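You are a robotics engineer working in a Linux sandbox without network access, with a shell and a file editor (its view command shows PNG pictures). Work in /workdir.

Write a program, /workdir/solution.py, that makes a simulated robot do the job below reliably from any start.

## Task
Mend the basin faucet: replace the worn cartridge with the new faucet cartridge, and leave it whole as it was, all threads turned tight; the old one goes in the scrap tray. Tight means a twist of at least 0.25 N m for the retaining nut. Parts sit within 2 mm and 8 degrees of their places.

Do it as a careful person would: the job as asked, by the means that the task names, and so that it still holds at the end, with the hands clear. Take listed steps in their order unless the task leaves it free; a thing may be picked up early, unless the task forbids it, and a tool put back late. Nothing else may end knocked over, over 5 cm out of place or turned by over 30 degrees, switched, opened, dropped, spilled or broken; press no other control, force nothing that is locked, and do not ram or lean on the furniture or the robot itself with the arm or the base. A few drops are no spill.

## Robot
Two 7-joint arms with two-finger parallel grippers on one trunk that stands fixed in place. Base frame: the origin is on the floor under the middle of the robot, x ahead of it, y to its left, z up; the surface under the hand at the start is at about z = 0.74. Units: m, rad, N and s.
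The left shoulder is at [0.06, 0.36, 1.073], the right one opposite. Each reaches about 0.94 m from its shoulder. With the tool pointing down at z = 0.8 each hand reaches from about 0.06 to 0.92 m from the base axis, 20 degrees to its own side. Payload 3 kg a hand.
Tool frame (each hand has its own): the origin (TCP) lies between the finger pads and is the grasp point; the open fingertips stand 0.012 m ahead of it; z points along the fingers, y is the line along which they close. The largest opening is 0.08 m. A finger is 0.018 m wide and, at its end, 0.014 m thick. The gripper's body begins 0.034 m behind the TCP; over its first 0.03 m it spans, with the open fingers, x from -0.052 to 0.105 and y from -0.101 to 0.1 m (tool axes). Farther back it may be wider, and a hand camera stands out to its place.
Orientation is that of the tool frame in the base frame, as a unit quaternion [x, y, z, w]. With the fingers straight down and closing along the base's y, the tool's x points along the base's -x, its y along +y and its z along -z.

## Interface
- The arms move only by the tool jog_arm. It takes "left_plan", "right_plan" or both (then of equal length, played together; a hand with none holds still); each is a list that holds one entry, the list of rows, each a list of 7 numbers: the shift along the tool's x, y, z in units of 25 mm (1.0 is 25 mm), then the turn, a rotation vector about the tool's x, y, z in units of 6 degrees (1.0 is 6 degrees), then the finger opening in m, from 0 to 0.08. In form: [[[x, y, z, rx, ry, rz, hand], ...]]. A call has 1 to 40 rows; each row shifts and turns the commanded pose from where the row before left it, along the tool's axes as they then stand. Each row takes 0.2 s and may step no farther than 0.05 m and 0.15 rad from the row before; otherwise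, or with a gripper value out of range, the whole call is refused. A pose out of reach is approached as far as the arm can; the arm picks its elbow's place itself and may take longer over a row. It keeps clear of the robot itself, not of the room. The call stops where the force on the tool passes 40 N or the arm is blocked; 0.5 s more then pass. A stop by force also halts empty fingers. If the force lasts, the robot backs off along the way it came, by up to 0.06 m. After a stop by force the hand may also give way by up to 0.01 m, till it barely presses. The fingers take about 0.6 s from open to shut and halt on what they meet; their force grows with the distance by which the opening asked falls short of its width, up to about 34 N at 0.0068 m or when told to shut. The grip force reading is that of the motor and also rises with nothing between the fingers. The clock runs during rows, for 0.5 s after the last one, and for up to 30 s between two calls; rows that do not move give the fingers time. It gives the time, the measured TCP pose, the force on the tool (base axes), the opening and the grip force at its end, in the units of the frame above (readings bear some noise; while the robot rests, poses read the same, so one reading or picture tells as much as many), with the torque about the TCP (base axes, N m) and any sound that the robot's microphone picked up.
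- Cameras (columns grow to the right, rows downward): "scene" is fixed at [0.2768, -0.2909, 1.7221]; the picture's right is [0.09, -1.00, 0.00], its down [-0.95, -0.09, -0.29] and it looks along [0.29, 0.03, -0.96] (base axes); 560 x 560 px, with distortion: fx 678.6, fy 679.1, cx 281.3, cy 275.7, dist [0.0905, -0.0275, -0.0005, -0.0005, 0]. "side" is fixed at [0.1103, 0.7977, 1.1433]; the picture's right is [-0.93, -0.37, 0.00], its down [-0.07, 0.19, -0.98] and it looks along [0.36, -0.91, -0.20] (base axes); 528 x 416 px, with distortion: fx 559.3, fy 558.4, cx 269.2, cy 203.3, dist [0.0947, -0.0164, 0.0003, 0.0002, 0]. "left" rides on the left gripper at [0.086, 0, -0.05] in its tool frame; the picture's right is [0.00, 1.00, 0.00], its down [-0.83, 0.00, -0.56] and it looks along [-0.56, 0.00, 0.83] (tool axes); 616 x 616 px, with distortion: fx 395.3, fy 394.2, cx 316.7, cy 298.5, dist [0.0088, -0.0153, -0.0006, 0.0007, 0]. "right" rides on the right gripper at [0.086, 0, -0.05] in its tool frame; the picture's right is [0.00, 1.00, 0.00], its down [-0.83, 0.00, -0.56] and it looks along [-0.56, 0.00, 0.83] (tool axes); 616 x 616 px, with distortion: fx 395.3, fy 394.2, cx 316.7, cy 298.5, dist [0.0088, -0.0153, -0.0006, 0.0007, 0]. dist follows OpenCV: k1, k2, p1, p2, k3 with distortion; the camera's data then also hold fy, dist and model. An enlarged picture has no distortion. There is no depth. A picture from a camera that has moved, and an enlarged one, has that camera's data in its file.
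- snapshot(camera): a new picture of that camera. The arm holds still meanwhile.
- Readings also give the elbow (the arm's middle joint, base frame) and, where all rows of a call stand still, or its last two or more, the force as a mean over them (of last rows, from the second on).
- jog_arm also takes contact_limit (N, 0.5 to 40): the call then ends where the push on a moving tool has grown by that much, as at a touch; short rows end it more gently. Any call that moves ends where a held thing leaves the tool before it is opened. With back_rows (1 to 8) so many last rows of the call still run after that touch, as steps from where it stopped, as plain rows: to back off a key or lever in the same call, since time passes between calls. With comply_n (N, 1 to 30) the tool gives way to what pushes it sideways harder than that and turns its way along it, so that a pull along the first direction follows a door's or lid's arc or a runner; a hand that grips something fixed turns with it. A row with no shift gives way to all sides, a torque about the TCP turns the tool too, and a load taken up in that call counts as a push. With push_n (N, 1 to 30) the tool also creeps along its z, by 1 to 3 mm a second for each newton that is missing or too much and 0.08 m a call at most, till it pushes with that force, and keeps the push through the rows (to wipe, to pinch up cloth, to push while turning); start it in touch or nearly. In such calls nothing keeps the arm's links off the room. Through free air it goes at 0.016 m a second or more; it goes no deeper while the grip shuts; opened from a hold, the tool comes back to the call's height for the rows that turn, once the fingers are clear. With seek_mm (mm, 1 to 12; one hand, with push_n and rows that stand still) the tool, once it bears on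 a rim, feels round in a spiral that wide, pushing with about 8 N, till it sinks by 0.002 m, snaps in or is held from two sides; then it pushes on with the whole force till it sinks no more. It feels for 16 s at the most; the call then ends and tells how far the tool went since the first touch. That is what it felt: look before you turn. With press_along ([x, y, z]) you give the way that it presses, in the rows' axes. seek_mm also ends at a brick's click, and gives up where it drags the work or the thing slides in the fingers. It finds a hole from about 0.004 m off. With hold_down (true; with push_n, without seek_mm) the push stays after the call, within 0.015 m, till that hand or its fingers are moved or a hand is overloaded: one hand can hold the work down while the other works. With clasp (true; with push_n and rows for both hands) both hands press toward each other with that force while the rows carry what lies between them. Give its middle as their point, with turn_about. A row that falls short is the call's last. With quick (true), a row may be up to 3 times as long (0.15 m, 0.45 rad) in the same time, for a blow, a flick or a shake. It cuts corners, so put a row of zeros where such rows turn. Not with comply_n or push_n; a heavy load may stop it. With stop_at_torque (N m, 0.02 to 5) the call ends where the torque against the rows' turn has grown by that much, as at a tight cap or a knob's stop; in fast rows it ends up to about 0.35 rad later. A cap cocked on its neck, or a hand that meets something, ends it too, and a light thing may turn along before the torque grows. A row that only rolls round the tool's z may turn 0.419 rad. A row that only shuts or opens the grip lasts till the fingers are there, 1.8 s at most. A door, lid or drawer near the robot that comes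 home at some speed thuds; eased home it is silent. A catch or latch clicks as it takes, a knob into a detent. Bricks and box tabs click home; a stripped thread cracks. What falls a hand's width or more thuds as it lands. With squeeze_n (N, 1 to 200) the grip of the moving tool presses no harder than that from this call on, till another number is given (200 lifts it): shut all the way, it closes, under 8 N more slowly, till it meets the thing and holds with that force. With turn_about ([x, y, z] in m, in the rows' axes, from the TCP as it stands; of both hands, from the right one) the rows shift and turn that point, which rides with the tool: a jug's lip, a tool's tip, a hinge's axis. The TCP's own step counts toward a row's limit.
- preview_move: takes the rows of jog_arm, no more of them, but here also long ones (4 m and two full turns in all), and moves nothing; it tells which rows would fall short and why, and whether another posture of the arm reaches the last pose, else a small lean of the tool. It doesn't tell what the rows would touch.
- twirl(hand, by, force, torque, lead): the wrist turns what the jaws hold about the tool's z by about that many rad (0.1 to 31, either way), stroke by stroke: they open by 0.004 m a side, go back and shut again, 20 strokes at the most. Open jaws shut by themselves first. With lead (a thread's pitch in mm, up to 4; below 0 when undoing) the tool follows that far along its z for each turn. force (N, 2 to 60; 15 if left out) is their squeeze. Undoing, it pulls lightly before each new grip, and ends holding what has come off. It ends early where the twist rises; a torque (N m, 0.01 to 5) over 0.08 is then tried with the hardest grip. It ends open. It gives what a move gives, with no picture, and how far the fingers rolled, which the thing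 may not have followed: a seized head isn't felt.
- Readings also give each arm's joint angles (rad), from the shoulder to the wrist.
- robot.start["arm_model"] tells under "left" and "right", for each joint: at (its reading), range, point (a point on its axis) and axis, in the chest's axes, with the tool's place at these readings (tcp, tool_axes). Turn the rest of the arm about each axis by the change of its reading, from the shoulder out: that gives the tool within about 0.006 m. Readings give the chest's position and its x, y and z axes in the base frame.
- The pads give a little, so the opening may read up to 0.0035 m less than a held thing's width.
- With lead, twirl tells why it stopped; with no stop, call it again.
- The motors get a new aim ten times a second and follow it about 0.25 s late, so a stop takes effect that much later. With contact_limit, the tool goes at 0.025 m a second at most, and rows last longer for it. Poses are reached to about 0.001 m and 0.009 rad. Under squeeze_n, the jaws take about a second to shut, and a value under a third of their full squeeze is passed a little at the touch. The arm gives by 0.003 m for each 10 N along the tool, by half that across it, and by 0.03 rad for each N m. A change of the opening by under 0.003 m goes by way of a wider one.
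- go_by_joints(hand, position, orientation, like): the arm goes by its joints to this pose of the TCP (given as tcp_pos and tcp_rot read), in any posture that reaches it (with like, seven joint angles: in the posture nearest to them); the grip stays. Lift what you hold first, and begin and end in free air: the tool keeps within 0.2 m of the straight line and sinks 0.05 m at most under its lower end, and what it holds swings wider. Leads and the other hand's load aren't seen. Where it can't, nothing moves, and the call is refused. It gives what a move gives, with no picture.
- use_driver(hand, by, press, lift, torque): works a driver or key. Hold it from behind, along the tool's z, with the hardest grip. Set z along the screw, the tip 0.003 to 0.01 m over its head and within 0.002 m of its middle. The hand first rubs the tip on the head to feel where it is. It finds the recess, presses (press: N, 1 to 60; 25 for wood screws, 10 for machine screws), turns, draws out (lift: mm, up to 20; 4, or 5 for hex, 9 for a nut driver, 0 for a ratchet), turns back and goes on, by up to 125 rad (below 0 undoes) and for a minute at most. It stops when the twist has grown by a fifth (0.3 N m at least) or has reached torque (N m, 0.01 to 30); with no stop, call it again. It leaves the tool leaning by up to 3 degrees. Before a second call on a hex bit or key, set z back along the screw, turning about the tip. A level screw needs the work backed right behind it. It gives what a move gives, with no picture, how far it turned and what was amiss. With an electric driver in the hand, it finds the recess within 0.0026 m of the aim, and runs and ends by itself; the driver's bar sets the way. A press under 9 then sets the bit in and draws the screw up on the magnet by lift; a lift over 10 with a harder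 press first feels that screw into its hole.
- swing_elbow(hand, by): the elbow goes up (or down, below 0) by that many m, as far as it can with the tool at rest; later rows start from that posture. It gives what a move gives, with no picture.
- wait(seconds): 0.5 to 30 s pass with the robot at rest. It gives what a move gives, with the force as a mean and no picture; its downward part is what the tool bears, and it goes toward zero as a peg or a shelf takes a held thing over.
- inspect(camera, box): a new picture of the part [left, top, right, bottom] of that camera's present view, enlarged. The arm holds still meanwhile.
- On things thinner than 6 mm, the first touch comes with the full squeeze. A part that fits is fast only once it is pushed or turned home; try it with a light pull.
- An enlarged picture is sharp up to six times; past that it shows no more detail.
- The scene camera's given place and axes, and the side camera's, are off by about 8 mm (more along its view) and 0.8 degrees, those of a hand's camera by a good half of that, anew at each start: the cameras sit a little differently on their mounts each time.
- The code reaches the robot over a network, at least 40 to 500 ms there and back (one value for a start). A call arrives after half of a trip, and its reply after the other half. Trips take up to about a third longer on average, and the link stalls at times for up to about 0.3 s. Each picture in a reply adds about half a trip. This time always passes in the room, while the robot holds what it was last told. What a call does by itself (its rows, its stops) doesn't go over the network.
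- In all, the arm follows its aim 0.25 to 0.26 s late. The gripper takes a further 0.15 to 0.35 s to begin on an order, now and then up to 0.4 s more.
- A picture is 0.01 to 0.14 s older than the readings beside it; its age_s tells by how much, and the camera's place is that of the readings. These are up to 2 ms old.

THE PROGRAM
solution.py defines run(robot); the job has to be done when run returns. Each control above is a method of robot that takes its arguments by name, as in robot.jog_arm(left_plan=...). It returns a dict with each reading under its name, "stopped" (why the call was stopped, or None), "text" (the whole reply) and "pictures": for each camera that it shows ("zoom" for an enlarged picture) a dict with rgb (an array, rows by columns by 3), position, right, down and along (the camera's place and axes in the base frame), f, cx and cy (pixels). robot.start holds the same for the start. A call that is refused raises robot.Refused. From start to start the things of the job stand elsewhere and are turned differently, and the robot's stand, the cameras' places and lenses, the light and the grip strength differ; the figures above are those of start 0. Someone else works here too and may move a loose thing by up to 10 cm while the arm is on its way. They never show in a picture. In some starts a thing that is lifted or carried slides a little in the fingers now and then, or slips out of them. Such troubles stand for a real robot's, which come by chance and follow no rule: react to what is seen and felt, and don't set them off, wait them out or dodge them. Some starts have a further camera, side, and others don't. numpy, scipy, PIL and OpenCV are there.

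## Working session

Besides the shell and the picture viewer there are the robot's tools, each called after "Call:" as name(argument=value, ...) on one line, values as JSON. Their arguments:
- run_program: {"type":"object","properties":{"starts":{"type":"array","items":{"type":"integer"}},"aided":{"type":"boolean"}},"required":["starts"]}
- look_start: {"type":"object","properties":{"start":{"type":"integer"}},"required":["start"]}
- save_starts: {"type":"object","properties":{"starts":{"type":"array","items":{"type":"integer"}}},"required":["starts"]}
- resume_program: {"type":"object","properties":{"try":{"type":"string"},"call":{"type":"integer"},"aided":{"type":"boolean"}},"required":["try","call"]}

Start 0 reads:
time_s: 0.0
left_tcp_pos: [0.6399, -0.011, 1.0511]
left_tcp_rot: [0.0, 1.0, 0.0, 0.0]
left_ft_force: [0.3, -0.7, -0.9]
left_torque: [0.0, 0.02, 0.02]
left_grip_width: 0.0803
left_grip_force: 0.1
left_joint angles: [0.489, 0.456, 0.099, 1.489, -0.047, 1.199, 0.595]
left_elbow: [0.2444, 0.2521, 1.3217]
right_tcp_pos: [0.4767, -0.4817, 1.0659]
right_tcp_rot: [0.0, 1.0, 0.0, 0.0]
right_ft_force: [0.3, 0.3, 1.0]
right_torque: [0.01, -0.02, -0.03]
right_grip_width: 0.0797
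right_grip_force: 0.1
right_joint angles: [-0.283, -0.335, 0.0, 2.443, 0.0, 1.035, -0.283]
right_elbow: [0.0372, -0.3521, 1.4019]
chest position: [0.0, 0.0, 1.073]
chest axes: [[1.0, 0.0, 0.0], [0.0, 1.0, 0.0], [0.0, 0.0, 1.0]]
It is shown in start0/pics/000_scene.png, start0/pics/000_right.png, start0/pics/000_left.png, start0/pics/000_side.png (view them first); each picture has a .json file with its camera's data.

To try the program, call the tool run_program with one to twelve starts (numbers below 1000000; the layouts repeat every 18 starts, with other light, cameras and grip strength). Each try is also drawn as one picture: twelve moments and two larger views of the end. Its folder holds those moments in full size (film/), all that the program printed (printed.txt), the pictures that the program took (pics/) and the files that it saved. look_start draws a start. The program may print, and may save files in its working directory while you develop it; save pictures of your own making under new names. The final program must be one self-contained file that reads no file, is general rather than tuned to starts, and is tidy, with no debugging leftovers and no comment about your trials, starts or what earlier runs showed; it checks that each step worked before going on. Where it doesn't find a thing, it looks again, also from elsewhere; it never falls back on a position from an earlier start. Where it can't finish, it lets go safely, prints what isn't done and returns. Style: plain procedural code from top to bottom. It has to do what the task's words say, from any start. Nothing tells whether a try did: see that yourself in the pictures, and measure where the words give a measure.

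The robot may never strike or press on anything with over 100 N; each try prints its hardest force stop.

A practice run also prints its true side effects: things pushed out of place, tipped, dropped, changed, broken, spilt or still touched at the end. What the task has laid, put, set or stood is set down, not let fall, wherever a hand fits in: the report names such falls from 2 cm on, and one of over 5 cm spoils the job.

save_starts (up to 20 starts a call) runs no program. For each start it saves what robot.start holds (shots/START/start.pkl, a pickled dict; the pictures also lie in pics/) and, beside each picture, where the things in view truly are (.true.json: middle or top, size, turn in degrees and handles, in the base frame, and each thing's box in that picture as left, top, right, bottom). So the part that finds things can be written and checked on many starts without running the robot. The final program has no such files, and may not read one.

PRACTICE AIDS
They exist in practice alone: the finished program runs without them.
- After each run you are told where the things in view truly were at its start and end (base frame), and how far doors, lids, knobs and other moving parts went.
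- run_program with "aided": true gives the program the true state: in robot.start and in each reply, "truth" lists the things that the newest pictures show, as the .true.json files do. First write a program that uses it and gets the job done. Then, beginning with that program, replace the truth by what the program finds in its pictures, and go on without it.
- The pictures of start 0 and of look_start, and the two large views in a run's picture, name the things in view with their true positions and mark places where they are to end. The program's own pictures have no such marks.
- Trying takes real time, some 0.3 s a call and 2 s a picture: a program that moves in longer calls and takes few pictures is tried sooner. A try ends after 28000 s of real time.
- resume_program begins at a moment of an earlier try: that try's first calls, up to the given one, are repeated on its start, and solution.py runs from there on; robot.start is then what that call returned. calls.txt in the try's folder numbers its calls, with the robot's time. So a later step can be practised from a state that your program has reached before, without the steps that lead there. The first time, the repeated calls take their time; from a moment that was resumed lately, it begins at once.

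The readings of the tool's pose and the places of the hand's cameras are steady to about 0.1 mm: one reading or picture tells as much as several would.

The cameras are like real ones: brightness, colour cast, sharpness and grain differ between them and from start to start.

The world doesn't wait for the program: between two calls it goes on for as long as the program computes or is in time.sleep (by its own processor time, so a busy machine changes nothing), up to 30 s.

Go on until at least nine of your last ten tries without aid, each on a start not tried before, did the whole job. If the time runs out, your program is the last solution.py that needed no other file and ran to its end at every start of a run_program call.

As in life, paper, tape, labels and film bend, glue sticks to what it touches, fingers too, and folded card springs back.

```bash
cd /workdir; ls -laR . | head -50; cat start0/pics/*.json; nproc; free -g; python3 -c "import cv2, scipy, numpy; print(cv2.__version__, scipy.__version__, numpy.__version__)"
```

```text
.:
total 16
drwxr-xr-x  4 agent agent 4096 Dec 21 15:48 .
drwxr-xr-x 22 root  root  4096 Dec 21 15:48 ..
drwxr-xr-x  2 agent agent 4096 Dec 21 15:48 pics
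drwxr-xr-x  3 agent agent 4096 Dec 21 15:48 start0

./pics:
total 8
drwxr-xr-x 2 agent agent 4096 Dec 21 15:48 .
drwxr-xr-x 4 agent agent 4096 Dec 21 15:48 ..

./start0:
total 12
drwxr-xr-x 3 agent agent 4096 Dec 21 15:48 .
drwxr-xr-x 4 agent agent 4096 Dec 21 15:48 ..
drwxr-xr-x 2 agent agent 4096 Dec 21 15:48 pics

./start0/pics:
total 1536
drwxr-xr-x 2 agent agent   4096 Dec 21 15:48 .
drwxr-xr-x 3 agent agent   4096 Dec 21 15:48 ..
-rw-r--r-- 1 agent agent    275 Jan  1  1970 000_left.json
-rw-r--r-- 1 agent agent 409412 Jan  1  1970 000_left.png
-rw-r--r-- 1 agent agent    273 Jan  1  1970 000_right.json
-rw-r--r-- 1 agent agent 423488 Jan  1  1970 000_right.png
-rw-r--r-- 1 agent agent    278 Jan  1  1970 000_scene.json
-rw-r--r-- 1 agent agent 401485 Jan  1  1970 000_scene.png
-rw-r--r-- 1 agent agent    275 Jan  1  1970 000_side.json
-rw-r--r-- 1 agent agent 304881 Jan  1  1970 000_side.png
{"position": [0.554, -0.0111, 1.101], "right": [-0.0003, 1.0, -0.0004], "down": [0.8266, 0.0004, 0.5628], "along": [0.5628, -0.0001, -0.8266], "f": 395.3, "cx": 316.7, "cy": 298.5, "fy": 394.2, "dist": [0.0088, -0.0153, -0.0006, 0.0007, 0], "model": "radial", "age_s": 0.053}{"position": [0.3907, -0.4813, 1.1169], "right": [-0.0006, 1.0, -0.0004], "down": [0.8268, 0.0007, 0.5625], "along": [0.5625, 0.0, -0.8268], "f": 395.3, "cx": 316.7, "cy": 298.5, "fy": 394.2, "dist": [0.0088, -0.0153, -0.0006, 0.0007, 0], "model": "radial", "age_s": 0.042}{"position": [0.2768, -0.2909, 1.7221], "right": [0.0918, -0.9958, 0.0], "down": [-0.9527, -0.0879, -0.2911], "along": [0.2898, 0.0267, -0.9567], "f": 678.6, "cx": 281.3, "cy": 275.7, "fy": 679.1, "dist": [0.0905, -0.0275, -0.0005, -0.0005, 0], "model": "radial", "age_s": 0.05}{"position": [0.1103, 0.7977, 1.1433], "right": [-0.9292, -0.3695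, 0.0], "down": [-0.074, 0.1861, -0.9797], "along": [0.362, -0.9104, -0.2003], "f": 559.3, "cx": 269.2, "cy": 203.3, "fy": 558.4, "dist": [0.0947, -0.0164, 0.0003, 0.0002, 0], "model": "radial", "age_s": 0.054}2
               total        used        free      shared  buff/cache   available
Mem:               3           0           3           0           0           3
Swap:              0           0           0
4.12.0 1.16.1 2.3.5
```

View /workdir/start0/pics/000_scene.png

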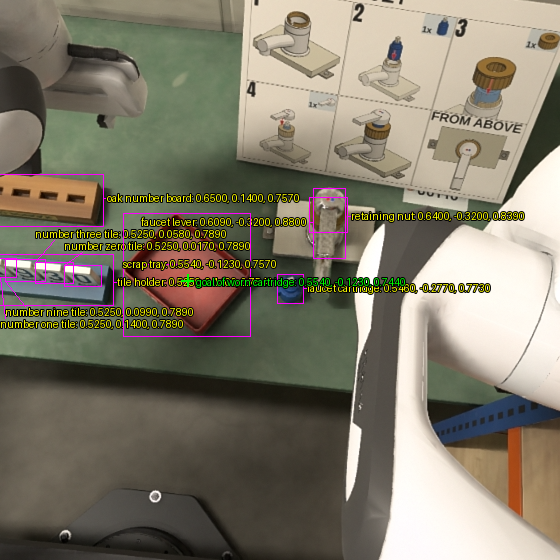

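View /workdir/start0/pics/000_right.png

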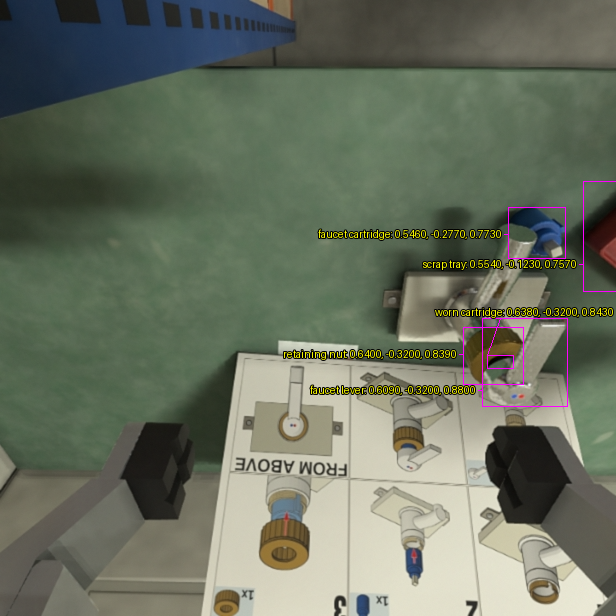

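View /workdir/start0/pics/000_left.png

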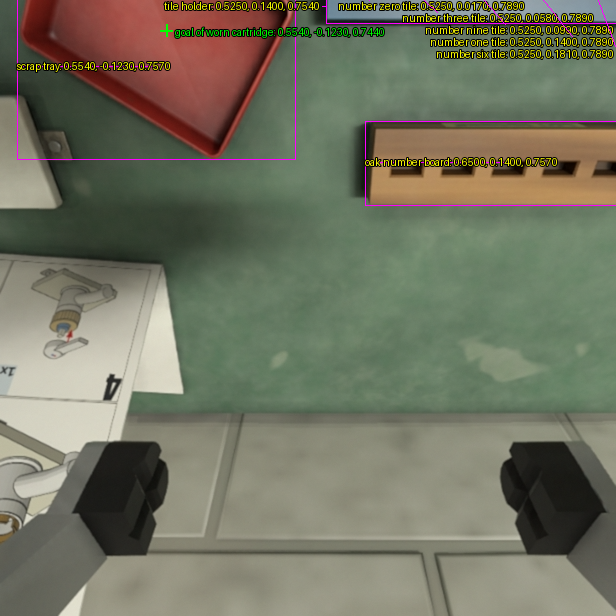

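View /workdir/start0/pics/000_side.png

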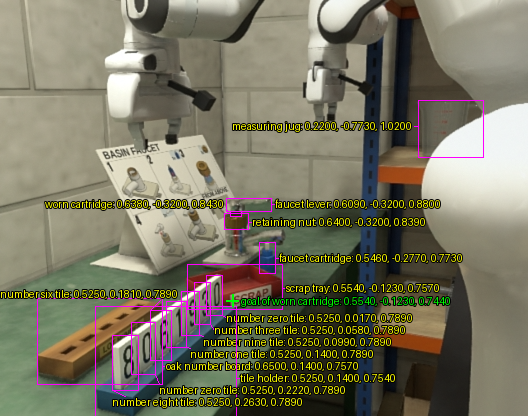

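Call:
save_starts(starts=[0,1,2,3,4,5,6,7,8,9,10,11,12,13,14,15,16,17])

```text
shots/0: start.pkl, pics/000_scene.true.json, pics/000_right.true.json, pics/000_left.true.json, pics/000_side.true.json
shots/1: start.pkl, pics/000_scene.true.json, pics/000_right.true.json, pics/000_left.true.json, pics/000_side.true.json
shots/2: start.pkl, pics/000_scene.true.json, pics/000_right.true.json, pics/000_left.true.json, pics/000_side.true.json
shots/3: start.pkl, pics/000_scene.true.json, pics/000_right.true.json, pics/000_left.true.json, pics/000_side.true.json
shots/4: start.pkl, pics/000_scene.true.json, pics/000_right.true.json, pics/000_left.true.json, pics/000_side.true.json
shots/5: start.pkl, pics/000_scene.true.json, pics/000_right.true.json, pics/000_left.true.json, pics/000_side.true.json
shots/6: start.pkl, pics/000_scene.true.json, pics/000_right.true.json, pics/000_left.true.json, pics/000_side.true.json
shots/7: start.pkl, pics/000_scene.true.json, pics/000_right.true.json, pics/000_left.true.json, pics/000_side.true.json
shots/8: start.pkl, pics/000_scene.true.json, pics/000_right.true.json, pics/000_left.true.json, pics/000_side.true.json
shots/9: start.pkl, pics/000_scene.true.json, pics/000_right.true.json, pics/000_left.true.json, pics/000_side.true.json
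shots/10: start.pkl, pics/000_scene.true.json, pics/000_right.true.json, pics/000_left.true.json, pics/000_side.true.json
shots/11: start.pkl, pics/000_scene.true.json, pics/000_right.true.json, pics/000_left.true.json, pics/000_side.true.json
shots/12: start.pkl, pics/000_scene.true.json, pics/000_right.true.json, pics/000_left.true.json, pics/000_side.true.json
shots/13: start.pkl, pics/000_scene.true.json, pics/000_right.true.json, pics/000_left.true.json, pics/000_side.true.json
shots/14: start.pkl, pics/000_scene.true.json, pics/000_right.true.json, pics/000_left.true.json, pics/000_side.true.json
shots/15: start.pkl, pics/000_scene.true.json, pics/000_right.true.json, pics/000_left.true.json, pics/000_side.true.json
shots/16: start.pkl, pics/000_scene.true.json, pics/000_right.true.json, pics/000_left.true.json, pics/000_side.true.json
shots/17: start.pkl, pics/000_scene.true.json, pics/000_right.true.json, pics/000_left.true.json, pics/000_side.true.json
```

```bash
cd /workdir; ls -R shots/0; cat shots/0/pics/000_scene.true.json; echo; cat shots/0/pics/000_right.true.json; python3 -c "
import pickle
d=pickle.load(open('shots/0/start.pkl','rb'))
for k,v in d.items():
    if k=='pictures':
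        for c,p in v.items(): print(c,{a:(b if a!='rgb' else b.shape) for a,b in p.items()})
    else: print(k,':',v)
"
```

```text
shots/0:
pics
start.pkl

shots/0/pics:
000_left.json
000_left.png
000_left.true.json
000_right.json
000_right.png
000_right.true.json
000_scene.json
000_scene.png
000_scene.true.json
000_side.json
000_side.png
000_side.true.json
{"time_s": 0.0, "things": [{"name": "faucet cartridge", "centre": [0.546, -0.277, 0.773], "size": [0.035, 0.038, 0.066], "yaw": -152.0, "tilt": 0, "foot_top_z": [0.74, 0.806], "box": [277, 274, 303, 303]}, {"name": "retaining nut", "centre": [0.64, -0.32, 0.839], "size": [0.054, 0.054, 0.024], "yaw": -90.0, "tilt": 0, "foot_top_z": [0.827, 0.851], "box": [309, 197, 347, 232]}, {"name": "faucet lever", "centre": [0.609, -0.32, 0.88], "size": [0.042, 0.104, 0.031], "yaw": -90.0, "tilt": 0, "foot_top_z": [0.864, 0.896], "box": [313, 188, 345, 258]}, {"name": "worn cartridge", "centre": [0.638, -0.32, 0.843], "size": [0.035, 0.038, 0.066], "yaw": -90.0, "tilt": 0, "foot_top_z": [0.81, 0.876]}, {"name": "scrap tray", "top": [0.554, -0.123, 0.744], "size": [0.144, 0.114], "yaw": -123.0}, {"name": "number zero tile", "centre": [0.525, 0.017, 0.789], "size": [0.036, 0.01, 0.074], "yaw": -90.0, "tilt": 0, "foot_top_z": [0.752, 0.826], "box": [64, 265, 101, 286]}, {"name": "number three tile", "centre": [0.525, 0.058, 0.789], "size": [0.036, 0.01, 0.074], "yaw": -90.0, "tilt": 0, "foot_top_z": [0.752, 0.826], "box": [35, 262, 73, 283]}, {"name": "number nine tile", "centre": [0.525, 0.099, 0.789], "size": [0.036, 0.01, 0.074], "yaw": -90.0, "tilt": 0, "foot_top_z": [0.752, 0.826], "box": [5, 259, 45, 281]}, {"name": "number one tile", "centre": [0.525, 0.14, 0.789], "size": [0.036, 0.01, 0.074], "yaw": -90.0, "tilt": 0, "foot_top_z":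 [0.752, 0.826], "box": [-6, 258, 16, 277]}, {"name": "oak number board", "centre": [0.65, 0.14, 0.757], "size": [0.22, 0.06, 0.034], "yaw": -90.0, "tilt": 0, "foot_top_z": [0.74, 0.774], "box": [-7, 174, 103, 226]}, {"name": "scrap tray", "centre": [0.554, -0.123, 0.757], "size": [0.15, 0.12, 0.035], "yaw": -123.0, "tilt": 0, "foot_top_z": [0.74, 0.775], "box": [123, 213, 250, 336]}, {"name": "number six tile", "centre": [0.525, 0.181, 0.789], "size": [0.036, 0.01, 0.074], "yaw": -90.0, "tilt": 0, "foot_top_z": [0.752, 0.826]}, {"name": "tile holder", "centre": [0.525, 0.14, 0.754], "size": [0.296, 0.054, 0.028], "yaw": -90.0, "tilt": 0, "foot_top_z": [0.74, 0.768], "box": [-6, 254, 113, 305]}, {"name": "number zero tile", "centre": [0.525, 0.222, 0.789], "size": [0.036, 0.01, 0.074], "yaw": -90.0, "tilt": 0, "foot_top_z": [0.752, 0.826]}, {"name": "measuring jug", "centre": [0.22, -0.773, 1.02], "size": [0.173, 0.12, 0.145], "yaw": 180.0, "tilt": 0, "foot_top_z": [0.948, 1.093], "handles": [[0.14, -0.773, 1.028]]}, {"name": "number eight tile", "centre": [0.525, 0.263, 0.789], "size": [0.036, 0.01, 0.074], "yaw": -90.0, "tilt": 0, "foot_top_z": [0.752, 0.826]}]}
{"time_s": 0.0, "things": [{"name": "faucet cartridge", "centre": [0.546, -0.277, 0.773], "size": [0.035, 0.038, 0.066], "yaw": -152.0, "tilt": 0, "foot_top_z": [0.74, 0.806], "box": [508, 207, 565, 258]}, {"name": "retaining nut", "centre": [0.64, -0.32, 0.839], "size": [0.054, 0.054, 0.024], "yaw": -90.0, "tilt": 0, "foot_top_z": [0.827, 0.851], "box": [463, 327, 523, 384]}, {"name": "faucet lever", "centre": [0.609, -0.32, 0.88], "size": [0.042, 0.104, 0.031], "yaw": -90.0, "tilt": 0, "foot_top_z": [0.864, 0.896], "box": [482, 318, 567, 406]}, {"name": "worn cartridge", "centre": [0.638, -0.32, 0.843], "size":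 [0.035, 0.038, 0.066], "yaw": -90.0, "tilt": 0, "foot_top_z": [0.81, 0.876], "box": [487, 355, 513, 368]}, {"name": "scrap tray", "top": [0.554, -0.123, 0.744], "size": [0.144, 0.114], "yaw": -123.0}, {"name": "number zero tile", "centre": [0.525, 0.017, 0.789], "size": [0.036, 0.01, 0.074], "yaw": -90.0, "tilt": 0, "foot_top_z": [0.752, 0.826]}, {"name": "number three tile", "centre": [0.525, 0.058, 0.789], "size": [0.036, 0.01, 0.074], "yaw": -90.0, "tilt": 0, "foot_top_z": [0.752, 0.826]}, {"name": "number nine tile", "centre": [0.525, 0.099, 0.789], "size": [0.036, 0.01, 0.074], "yaw": -90.0, "tilt": 0, "foot_top_z": [0.752, 0.826]}, {"name": "number one tile", "centre": [0.525, 0.14, 0.789], "size": [0.036, 0.01, 0.074], "yaw": -90.0, "tilt": 0, "foot_top_z": [0.752, 0.826]}, {"name": "oak number board", "centre": [0.65, 0.14, 0.757], "size": [0.22, 0.06, 0.034], "yaw": -90.0, "tilt": 0, "foot_top_z": [0.74, 0.774]}, {"name": "scrap tray", "centre": [0.554, -0.123, 0.757], "size": [0.15, 0.12, 0.035], "yaw": -123.0, "tilt": 0, "foot_top_z": [0.74, 0.775], "box": [583, 181, 644, 291]}, {"name": "number six tile", "centre": [0.525, 0.181, 0.789], "size": [0.036, 0.01, 0.074], "yaw": -90.0, "tilt": 0, "foot_top_z": [0.752, 0.826]}, {"name": "tile holder", "centre": [0.525, 0.14, 0.754], "size": [0.296, 0.054, 0.028], "yaw": -90.0, "tilt": 0, "foot_top_z": [0.74, 0.768]}, {"name": "number zero tile", "centre": [0.525, 0.222, 0.789], "size": [0.036, 0.01, 0.074], "yaw": -90.0, "tilt": 0, "foot_top_z": [0.752, 0.826]}, {"name": "measuring jug", "centre": [0.22, -0.773, 1.02], "size": [0.173, 0.12, 0.145], "yaw": 180.0, "tilt": 0, "foot_top_z": [0.948, 1.093], "handles": [[0.14, -0.773, 1.028]]}, {"name": "number eight tile", "centre": [0.525, 0.263, 0.789], "size": [0.036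, 0.01, 0.074], "yaw": -90.0, "tilt": 0, "foot_top_z": [0.752, 0.826]}]}stopped : None
text : time_s: 0.0
left_tcp_pos: [0.6399, -0.011, 1.0511]
left_tcp_rot: [0.0, 1.0, 0.0, 0.0]
left_ft_force: [0.3, -0.7, -0.9]
left_torque: [0.0, 0.02, 0.02]
left_grip_width: 0.0803
left_grip_force: 0.1
left_joint angles: [0.489, 0.456, 0.099, 1.489, -0.047, 1.199, 0.595]
left_elbow: [0.2444, 0.2521, 1.3217]
right_tcp_pos: [0.4767, -0.4817, 1.0659]
right_tcp_rot: [0.0, 1.0, 0.0, 0.0]
right_ft_force: [0.3, 0.3, 1.0]
right_torque: [0.01, -0.02, -0.03]
right_grip_width: 0.0797
right_grip_force: 0.1
right_joint angles: [-0.283, -0.335, 0.0, 2.443, 0.0, 1.035, -0.283]
right_elbow: [0.0372, -0.3521, 1.4019]
chest position: [0.0, 0.0, 1.073]
chest axes: [[1.0, 0.0, 0.0], [0.0, 1.0, 0.0], [0.0, 0.0, 1.0]]
time_s : 0.0
left_tcp_pos : [0.6399, -0.011, 1.0511]
left_tcp_rot : [0.0, 1.0, 0.0, 0.0]
left_ft_force : [0.3, -0.7, -0.9]
left_torque : [0.0, 0.02, 0.02]
left_grip_width : 0.0803
left_grip_force : 0.1
left_joint angles : [0.489, 0.456, 0.099, 1.489, -0.047, 1.199, 0.595]
left_elbow : [0.2444, 0.2521, 1.3217]
right_tcp_pos : [0.4767, -0.4817, 1.0659]
right_tcp_rot : [0.0, 1.0, 0.0, 0.0]
right_ft_force : [0.3, 0.3, 1.0]
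right_torque : [0.01, -0.02, -0.03]
right_grip_width : 0.0797
right_grip_force : 0.1
right_joint angles : [-0.283, -0.335, 0.0, 2.443, 0.0, 1.035, -0.283]
right_elbow : [0.0372, -0.3521, 1.4019]
chest position : [0.0, 0.0, 1.073]
chest axes : [[1.0, 0.0, 0.0], [0.0, 1.0, 0.0], [0.0, 0.0, 1.0]]
scene {'position': array([ 0.2768, -0.2909,  1.7221]), 'right': array([ 0.0918, -0.9958,  0.    ]), 'down': array([-0.9527, -0.0879, -0.2911]), 'along': array([ 0.2898,  0.0267, -0.9567]), 'f': 678.6, 'cx': 281.3, 'cy': 275.7, 'fy': 679.1, 'dist': array([ 0.0905, -0.0275, -0.0005, -0.0005,  0.    ]), 'model': 'radial', 'age_s': 0.05, 'rgb': (560, 560, 3)}
right {'position': array([ 0.3907, -0.4813,  1.1169]), 'right': array([-6.e-04,  1.e+00, -4.e-04]), 'down': array([8.268e-01, 7.000e-04, 5.625e-01]), 'along': array([ 0.5625,  0.    , -0.8268]), 'f': 395.3, 'cx': 316.7, 'cy': 298.5, 'fy': 394.2, 'dist': array([ 0.0088, -0.0153, -0.0006,  0.0007,  0.    ]), 'model': 'radial', 'age_s': 0.042, 'rgb': (616, 616, 3)}
left {'position': array([ 0.554 , -0.0111,  1.101 ]), 'right': array([-3.e-04,  1.e+00, -4.e-04]), 'down': array([8.266e-01, 4.000e-04, 5.628e-01]), 'along': array([ 5.628e-01, -1.000e-04, -8.266e-01]), 'f': 395.3, 'cx': 316.7, 'cy': 298.5, 'fy': 394.2, 'dist': array([ 0.0088, -0.0153, -0.0006,  0.0007,  0.    ]), 'model': 'radial', 'age_s': 0.053, 'rgb': (616, 616, 3)}
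side {'position': array([0.1103, 0.7977, 1.1433]), 'right': array([-0.9292, -0.3695,  0.    ]), 'down': array([-0.074 ,  0.1861, -0.9797]), 'along': array([ 0.362 , -0.9104, -0.2003]), 'f': 559.3, 'cx': 269.2, 'cy': 203.3, 'fy': 558.4, 'dist': array([ 0.0947, -0.0164,  0.0003,  0.0002,  0.    ]), 'model': 'radial', 'age_s': 0.054, 'rgb': (416, 528, 3)}
arm_model : {'left': {'at': [0.48956, 0.45536, 0.09879, 1.48911, -0.0466, 1.19922, 0.59533], 'range': [[-2.86234, 2.86234], [-1.72788, 1.72788], [-2.86234, 2.86234], [0.10472, 3.03687], [-2.86234, 2.86234], [-0.57596, 3.12414], [-3.64774, 2.07694]], 'point': [[0.06, 0.36, 0.0], [0.06, 0.36, 0.0], [0.1827, 0.2946, 0.2838], [0.2439, 0.2528, 0.2477], [0.5671, 0.0385, 0.1851], [0.5671, 0.0385, 0.1851], [0.64, -0.0108, 0.0781]], 'axis': [[0.0, 0.0, -1.0], [0.4702, 0.8825, 0.0], [-0.3882, 0.2068, -0.8981], [0.5462, 0.8366, -0.0434], [-0.7715, 0.5225, 0.3629], [0.5608, 0.828, 0.0], [-0.0001, 0.0001, 1.0]], 'slides': [False, False, False, False, False, False, False], 'tcp': [0.64, -0.0108, -0.0219], 'tool_axes': [[-1.0, 0.0, -0.0001], [0.0, 1.0, -0.0001], [0.0001, -0.0001, -1.0]]}, 'right': {'at': [-0.28274, -0.3351, -0.0007, 2.44259, -0.00035, 1.03428, -0.28327], 'range': [[-2.86234, 2.86234], [-1.72788, 1.72788], [-2.86234, 2.86234], [0.10472, 3.03687], [-2.86234, 2.86234], [-0.57596, 3.12414], [-3.64774, 2.07694]], 'point': [[0.06, -0.36, 0.0], [0.06, -0.36, 0.0], [-0.0398, -0.331, 0.2984], [0.035, -0.3528, 0.3256], [0.3923, -0.4569, 0.2001], [0.3923, -0.4569, 0.2001], [0.4768, -0.4815, 0.0931]], 'axis': [[0.0, 0.0, 1.0], [0.279, 0.9603, 0.0], [-0.3158, 0.0918, 0.9444], [0.2797, 0.9601, 0.0002], [0.8251, -0.2403, -0.5113], [0.2795, 0.9601, -0.0001], [-0.0002, 0.0, -1.0]], 'slides': [False, False, False, False, False, False, False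], 'tcp': [0.4768, -0.4815, -0.0069], 'tool_axes': [[-1.0, 0.0, 0.0002], [0.0, 1.0, 0.0], [-0.0002, 0.0, -1.0]]}}
```

```bash
cd /workdir; python3 -c "
import pickle,json,glob,numpy as np,cv2
ims=[]
for s in range(18):
    d=pickle.load(open(f'shots/{s}/start.pkl','rb'))
    im=d['pictures']['scene']['rgb'][:,:,::-1].copy()
    print(s,im.shape,d['pictures']['scene']['position'],d['left_tcp_pos'],d['right_tcp_pos'],d['left_tcp_rot'],d['right_tcp_rot'])
    im=cv2.resize(im,(560,560)); cv2.putText(im,str(s),(10,40),0,1.2,(0,255,255),2)
    ims.append(im)
for k in range(3):
    cv2.imwrite(f'pics/scenes{k}.png',np.vstack([np.hstack(ims[6*k:6*k+3]),np.hstack(ims[6*k+3:6*k+6])]))
"
```

```text
0 (560, 560, 3) [ 0.2768 -0.2909  1.7221] [0.6399, -0.011, 1.0511] [0.4767, -0.4817, 1.0659] [0.0, 1.0, 0.0, 0.0] [0.0, 1.0, 0.0, 0.0]
1 (560, 560, 3) [0.3782 0.2641 1.7363] [0.3996, 0.3546, 1.0739] [0.608, -0.0364, 1.0597] [0.0, 1.0, 0.0, 0.0] [0.0, 1.0, 0.0, 0.0]
2 (560, 560, 3) [0.114  0.0304 2.0632] [0.6483, 0.0238, 1.0424] [0.4226, -0.4237, 1.0959] [0.0, 1.0, 0.0, 0.0] [0.0, 1.0, 0.0, 0.0]
3 (560, 560, 3) [ 0.3102 -0.0768  1.7041] [0.545, 0.0101, 1.145] [0.2916, -0.3879, 1.142] [0.0, 1.0, 0.0, 0.0] [0.0, 1.0, 0.0, 0.0]
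4 (560, 560, 3) [ 0.3227 -0.1492  1.721 ] [0.5623, -0.0255, 1.1199] [0.5158, -0.4728, 1.0483] [0.0, 1.0, 0.0, 0.0] [0.0, 1.0, 0.0, 0.0]
5 (560, 560, 3) [ 0.2518 -0.0225  1.7111] [0.5462, -0.0012, 1.0585] [0.3446, -0.4122, 1.043] [0.0, 1.0, 0.0, 0.0] [0.0, 1.0, 0.0, 0.0]
6 (560, 560, 3) [ 0.2428 -0.0038  1.7155] [0.5623, 0.0086, 1.1417] [0.3679, -0.4121, 1.0868] [0.0, 1.0, 0.0, 0.0] [0.0, 1.0, 0.0, 0.0]
7 (560, 560, 3) [ 0.296  -0.2778  1.7201] [0.557, -0.008, 1.1483] [0.3969, -0.3823, 1.1181] [0.0, 1.0, 0.0, 0.0] [0.0, 1.0, 0.0, 0.0]
8 (560, 560, 3) [ 0.2773 -0.1594  1.7487] [0.4841, -0.0317, 1.0454] [0.4141, -0.4352, 1.0623] [0.0, 1.0, 0.0, 0.0] [0.0, 1.0, 0.0, 0.0]
9 (560, 560, 3) [ 0.1651 -0.2313  1.7304] [0.4066, -0.0572, 1.1129] [0.3562, -0.4899, 1.0457] [0.0, 1.0, 0.0, 0.0] [0.0, 1.0, 0.0, 0.0]
10 (560, 560, 3) [ 0.2112 -0.2868  1.7879] [0.4053, -0.0657, 1.1019] [0.4349, -0.488, 1.0664] [0.0, 1.0, 0.0, 0.0] [0.0, 1.0, 0.0, 0.0]
11 (560, 560, 3) [ 0.3192 -0.2928  1.7703] [0.5723, 0.0231, 1.0576] [0.3837, -0.4309, 1.1135] [0.0, 1.0, 0.0, 0.0] [0.0, 1.0, 0.0, 0.0]
12 (560, 560, 3) [ 0.4823 -0.1738  1.7797] [0.5873, -0.0056, 1.0578] [0.3396, -0.4256, 1.118] [0.0, 1.0, 0.0, 0.0] [0.0, 1.0, 0.0, 0.0]
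13 (560, 560, 3) [ 0.3061 -0.1651  1.7328] [0.5138, 0.0251, 1.1219] [0.4531, -0.4132, 1.1009] [0.0, 1.0, 0.0, 0.0] [0.0, 1.0, 0.0, 0.0]
14 (560, 560, 3) [ 0.1123 -0.2662  2.0727] [0.4839, -0.0366, 1.1467] [0.4309, -0.5002, 1.0744] [0.0, 1.0, 0.0, 0.0] [0.0, 1.0, 0.0, 0.0]
15 (560, 560, 3) [ 0.376  -0.3239  1.707 ] [0.4842, -0.031, 1.1139] [0.3179, -0.3665, 1.0975] [0.0, 1.0, 0.0, 0.0] [0.0, 1.0, 0.0, 0.0]
16 (560, 560, 3) [ 0.2641 -0.0821  1.7634] [0.5192, 0.0161, 1.0602] [0.4543, -0.406, 1.0992] [0.0, 1.0, 0.0, 0.0] [0.0, 1.0, 0.0, 0.0]
17 (560, 560, 3) [ 0.2221 -0.2634  1.6868] [0.4809, -0.0643, 1.0408] [0.2691, -0.4036, 1.1275] [0.0, 1.0, 0.0, 0.0] [0.0, 1.0, 0.0, 0.0]
```

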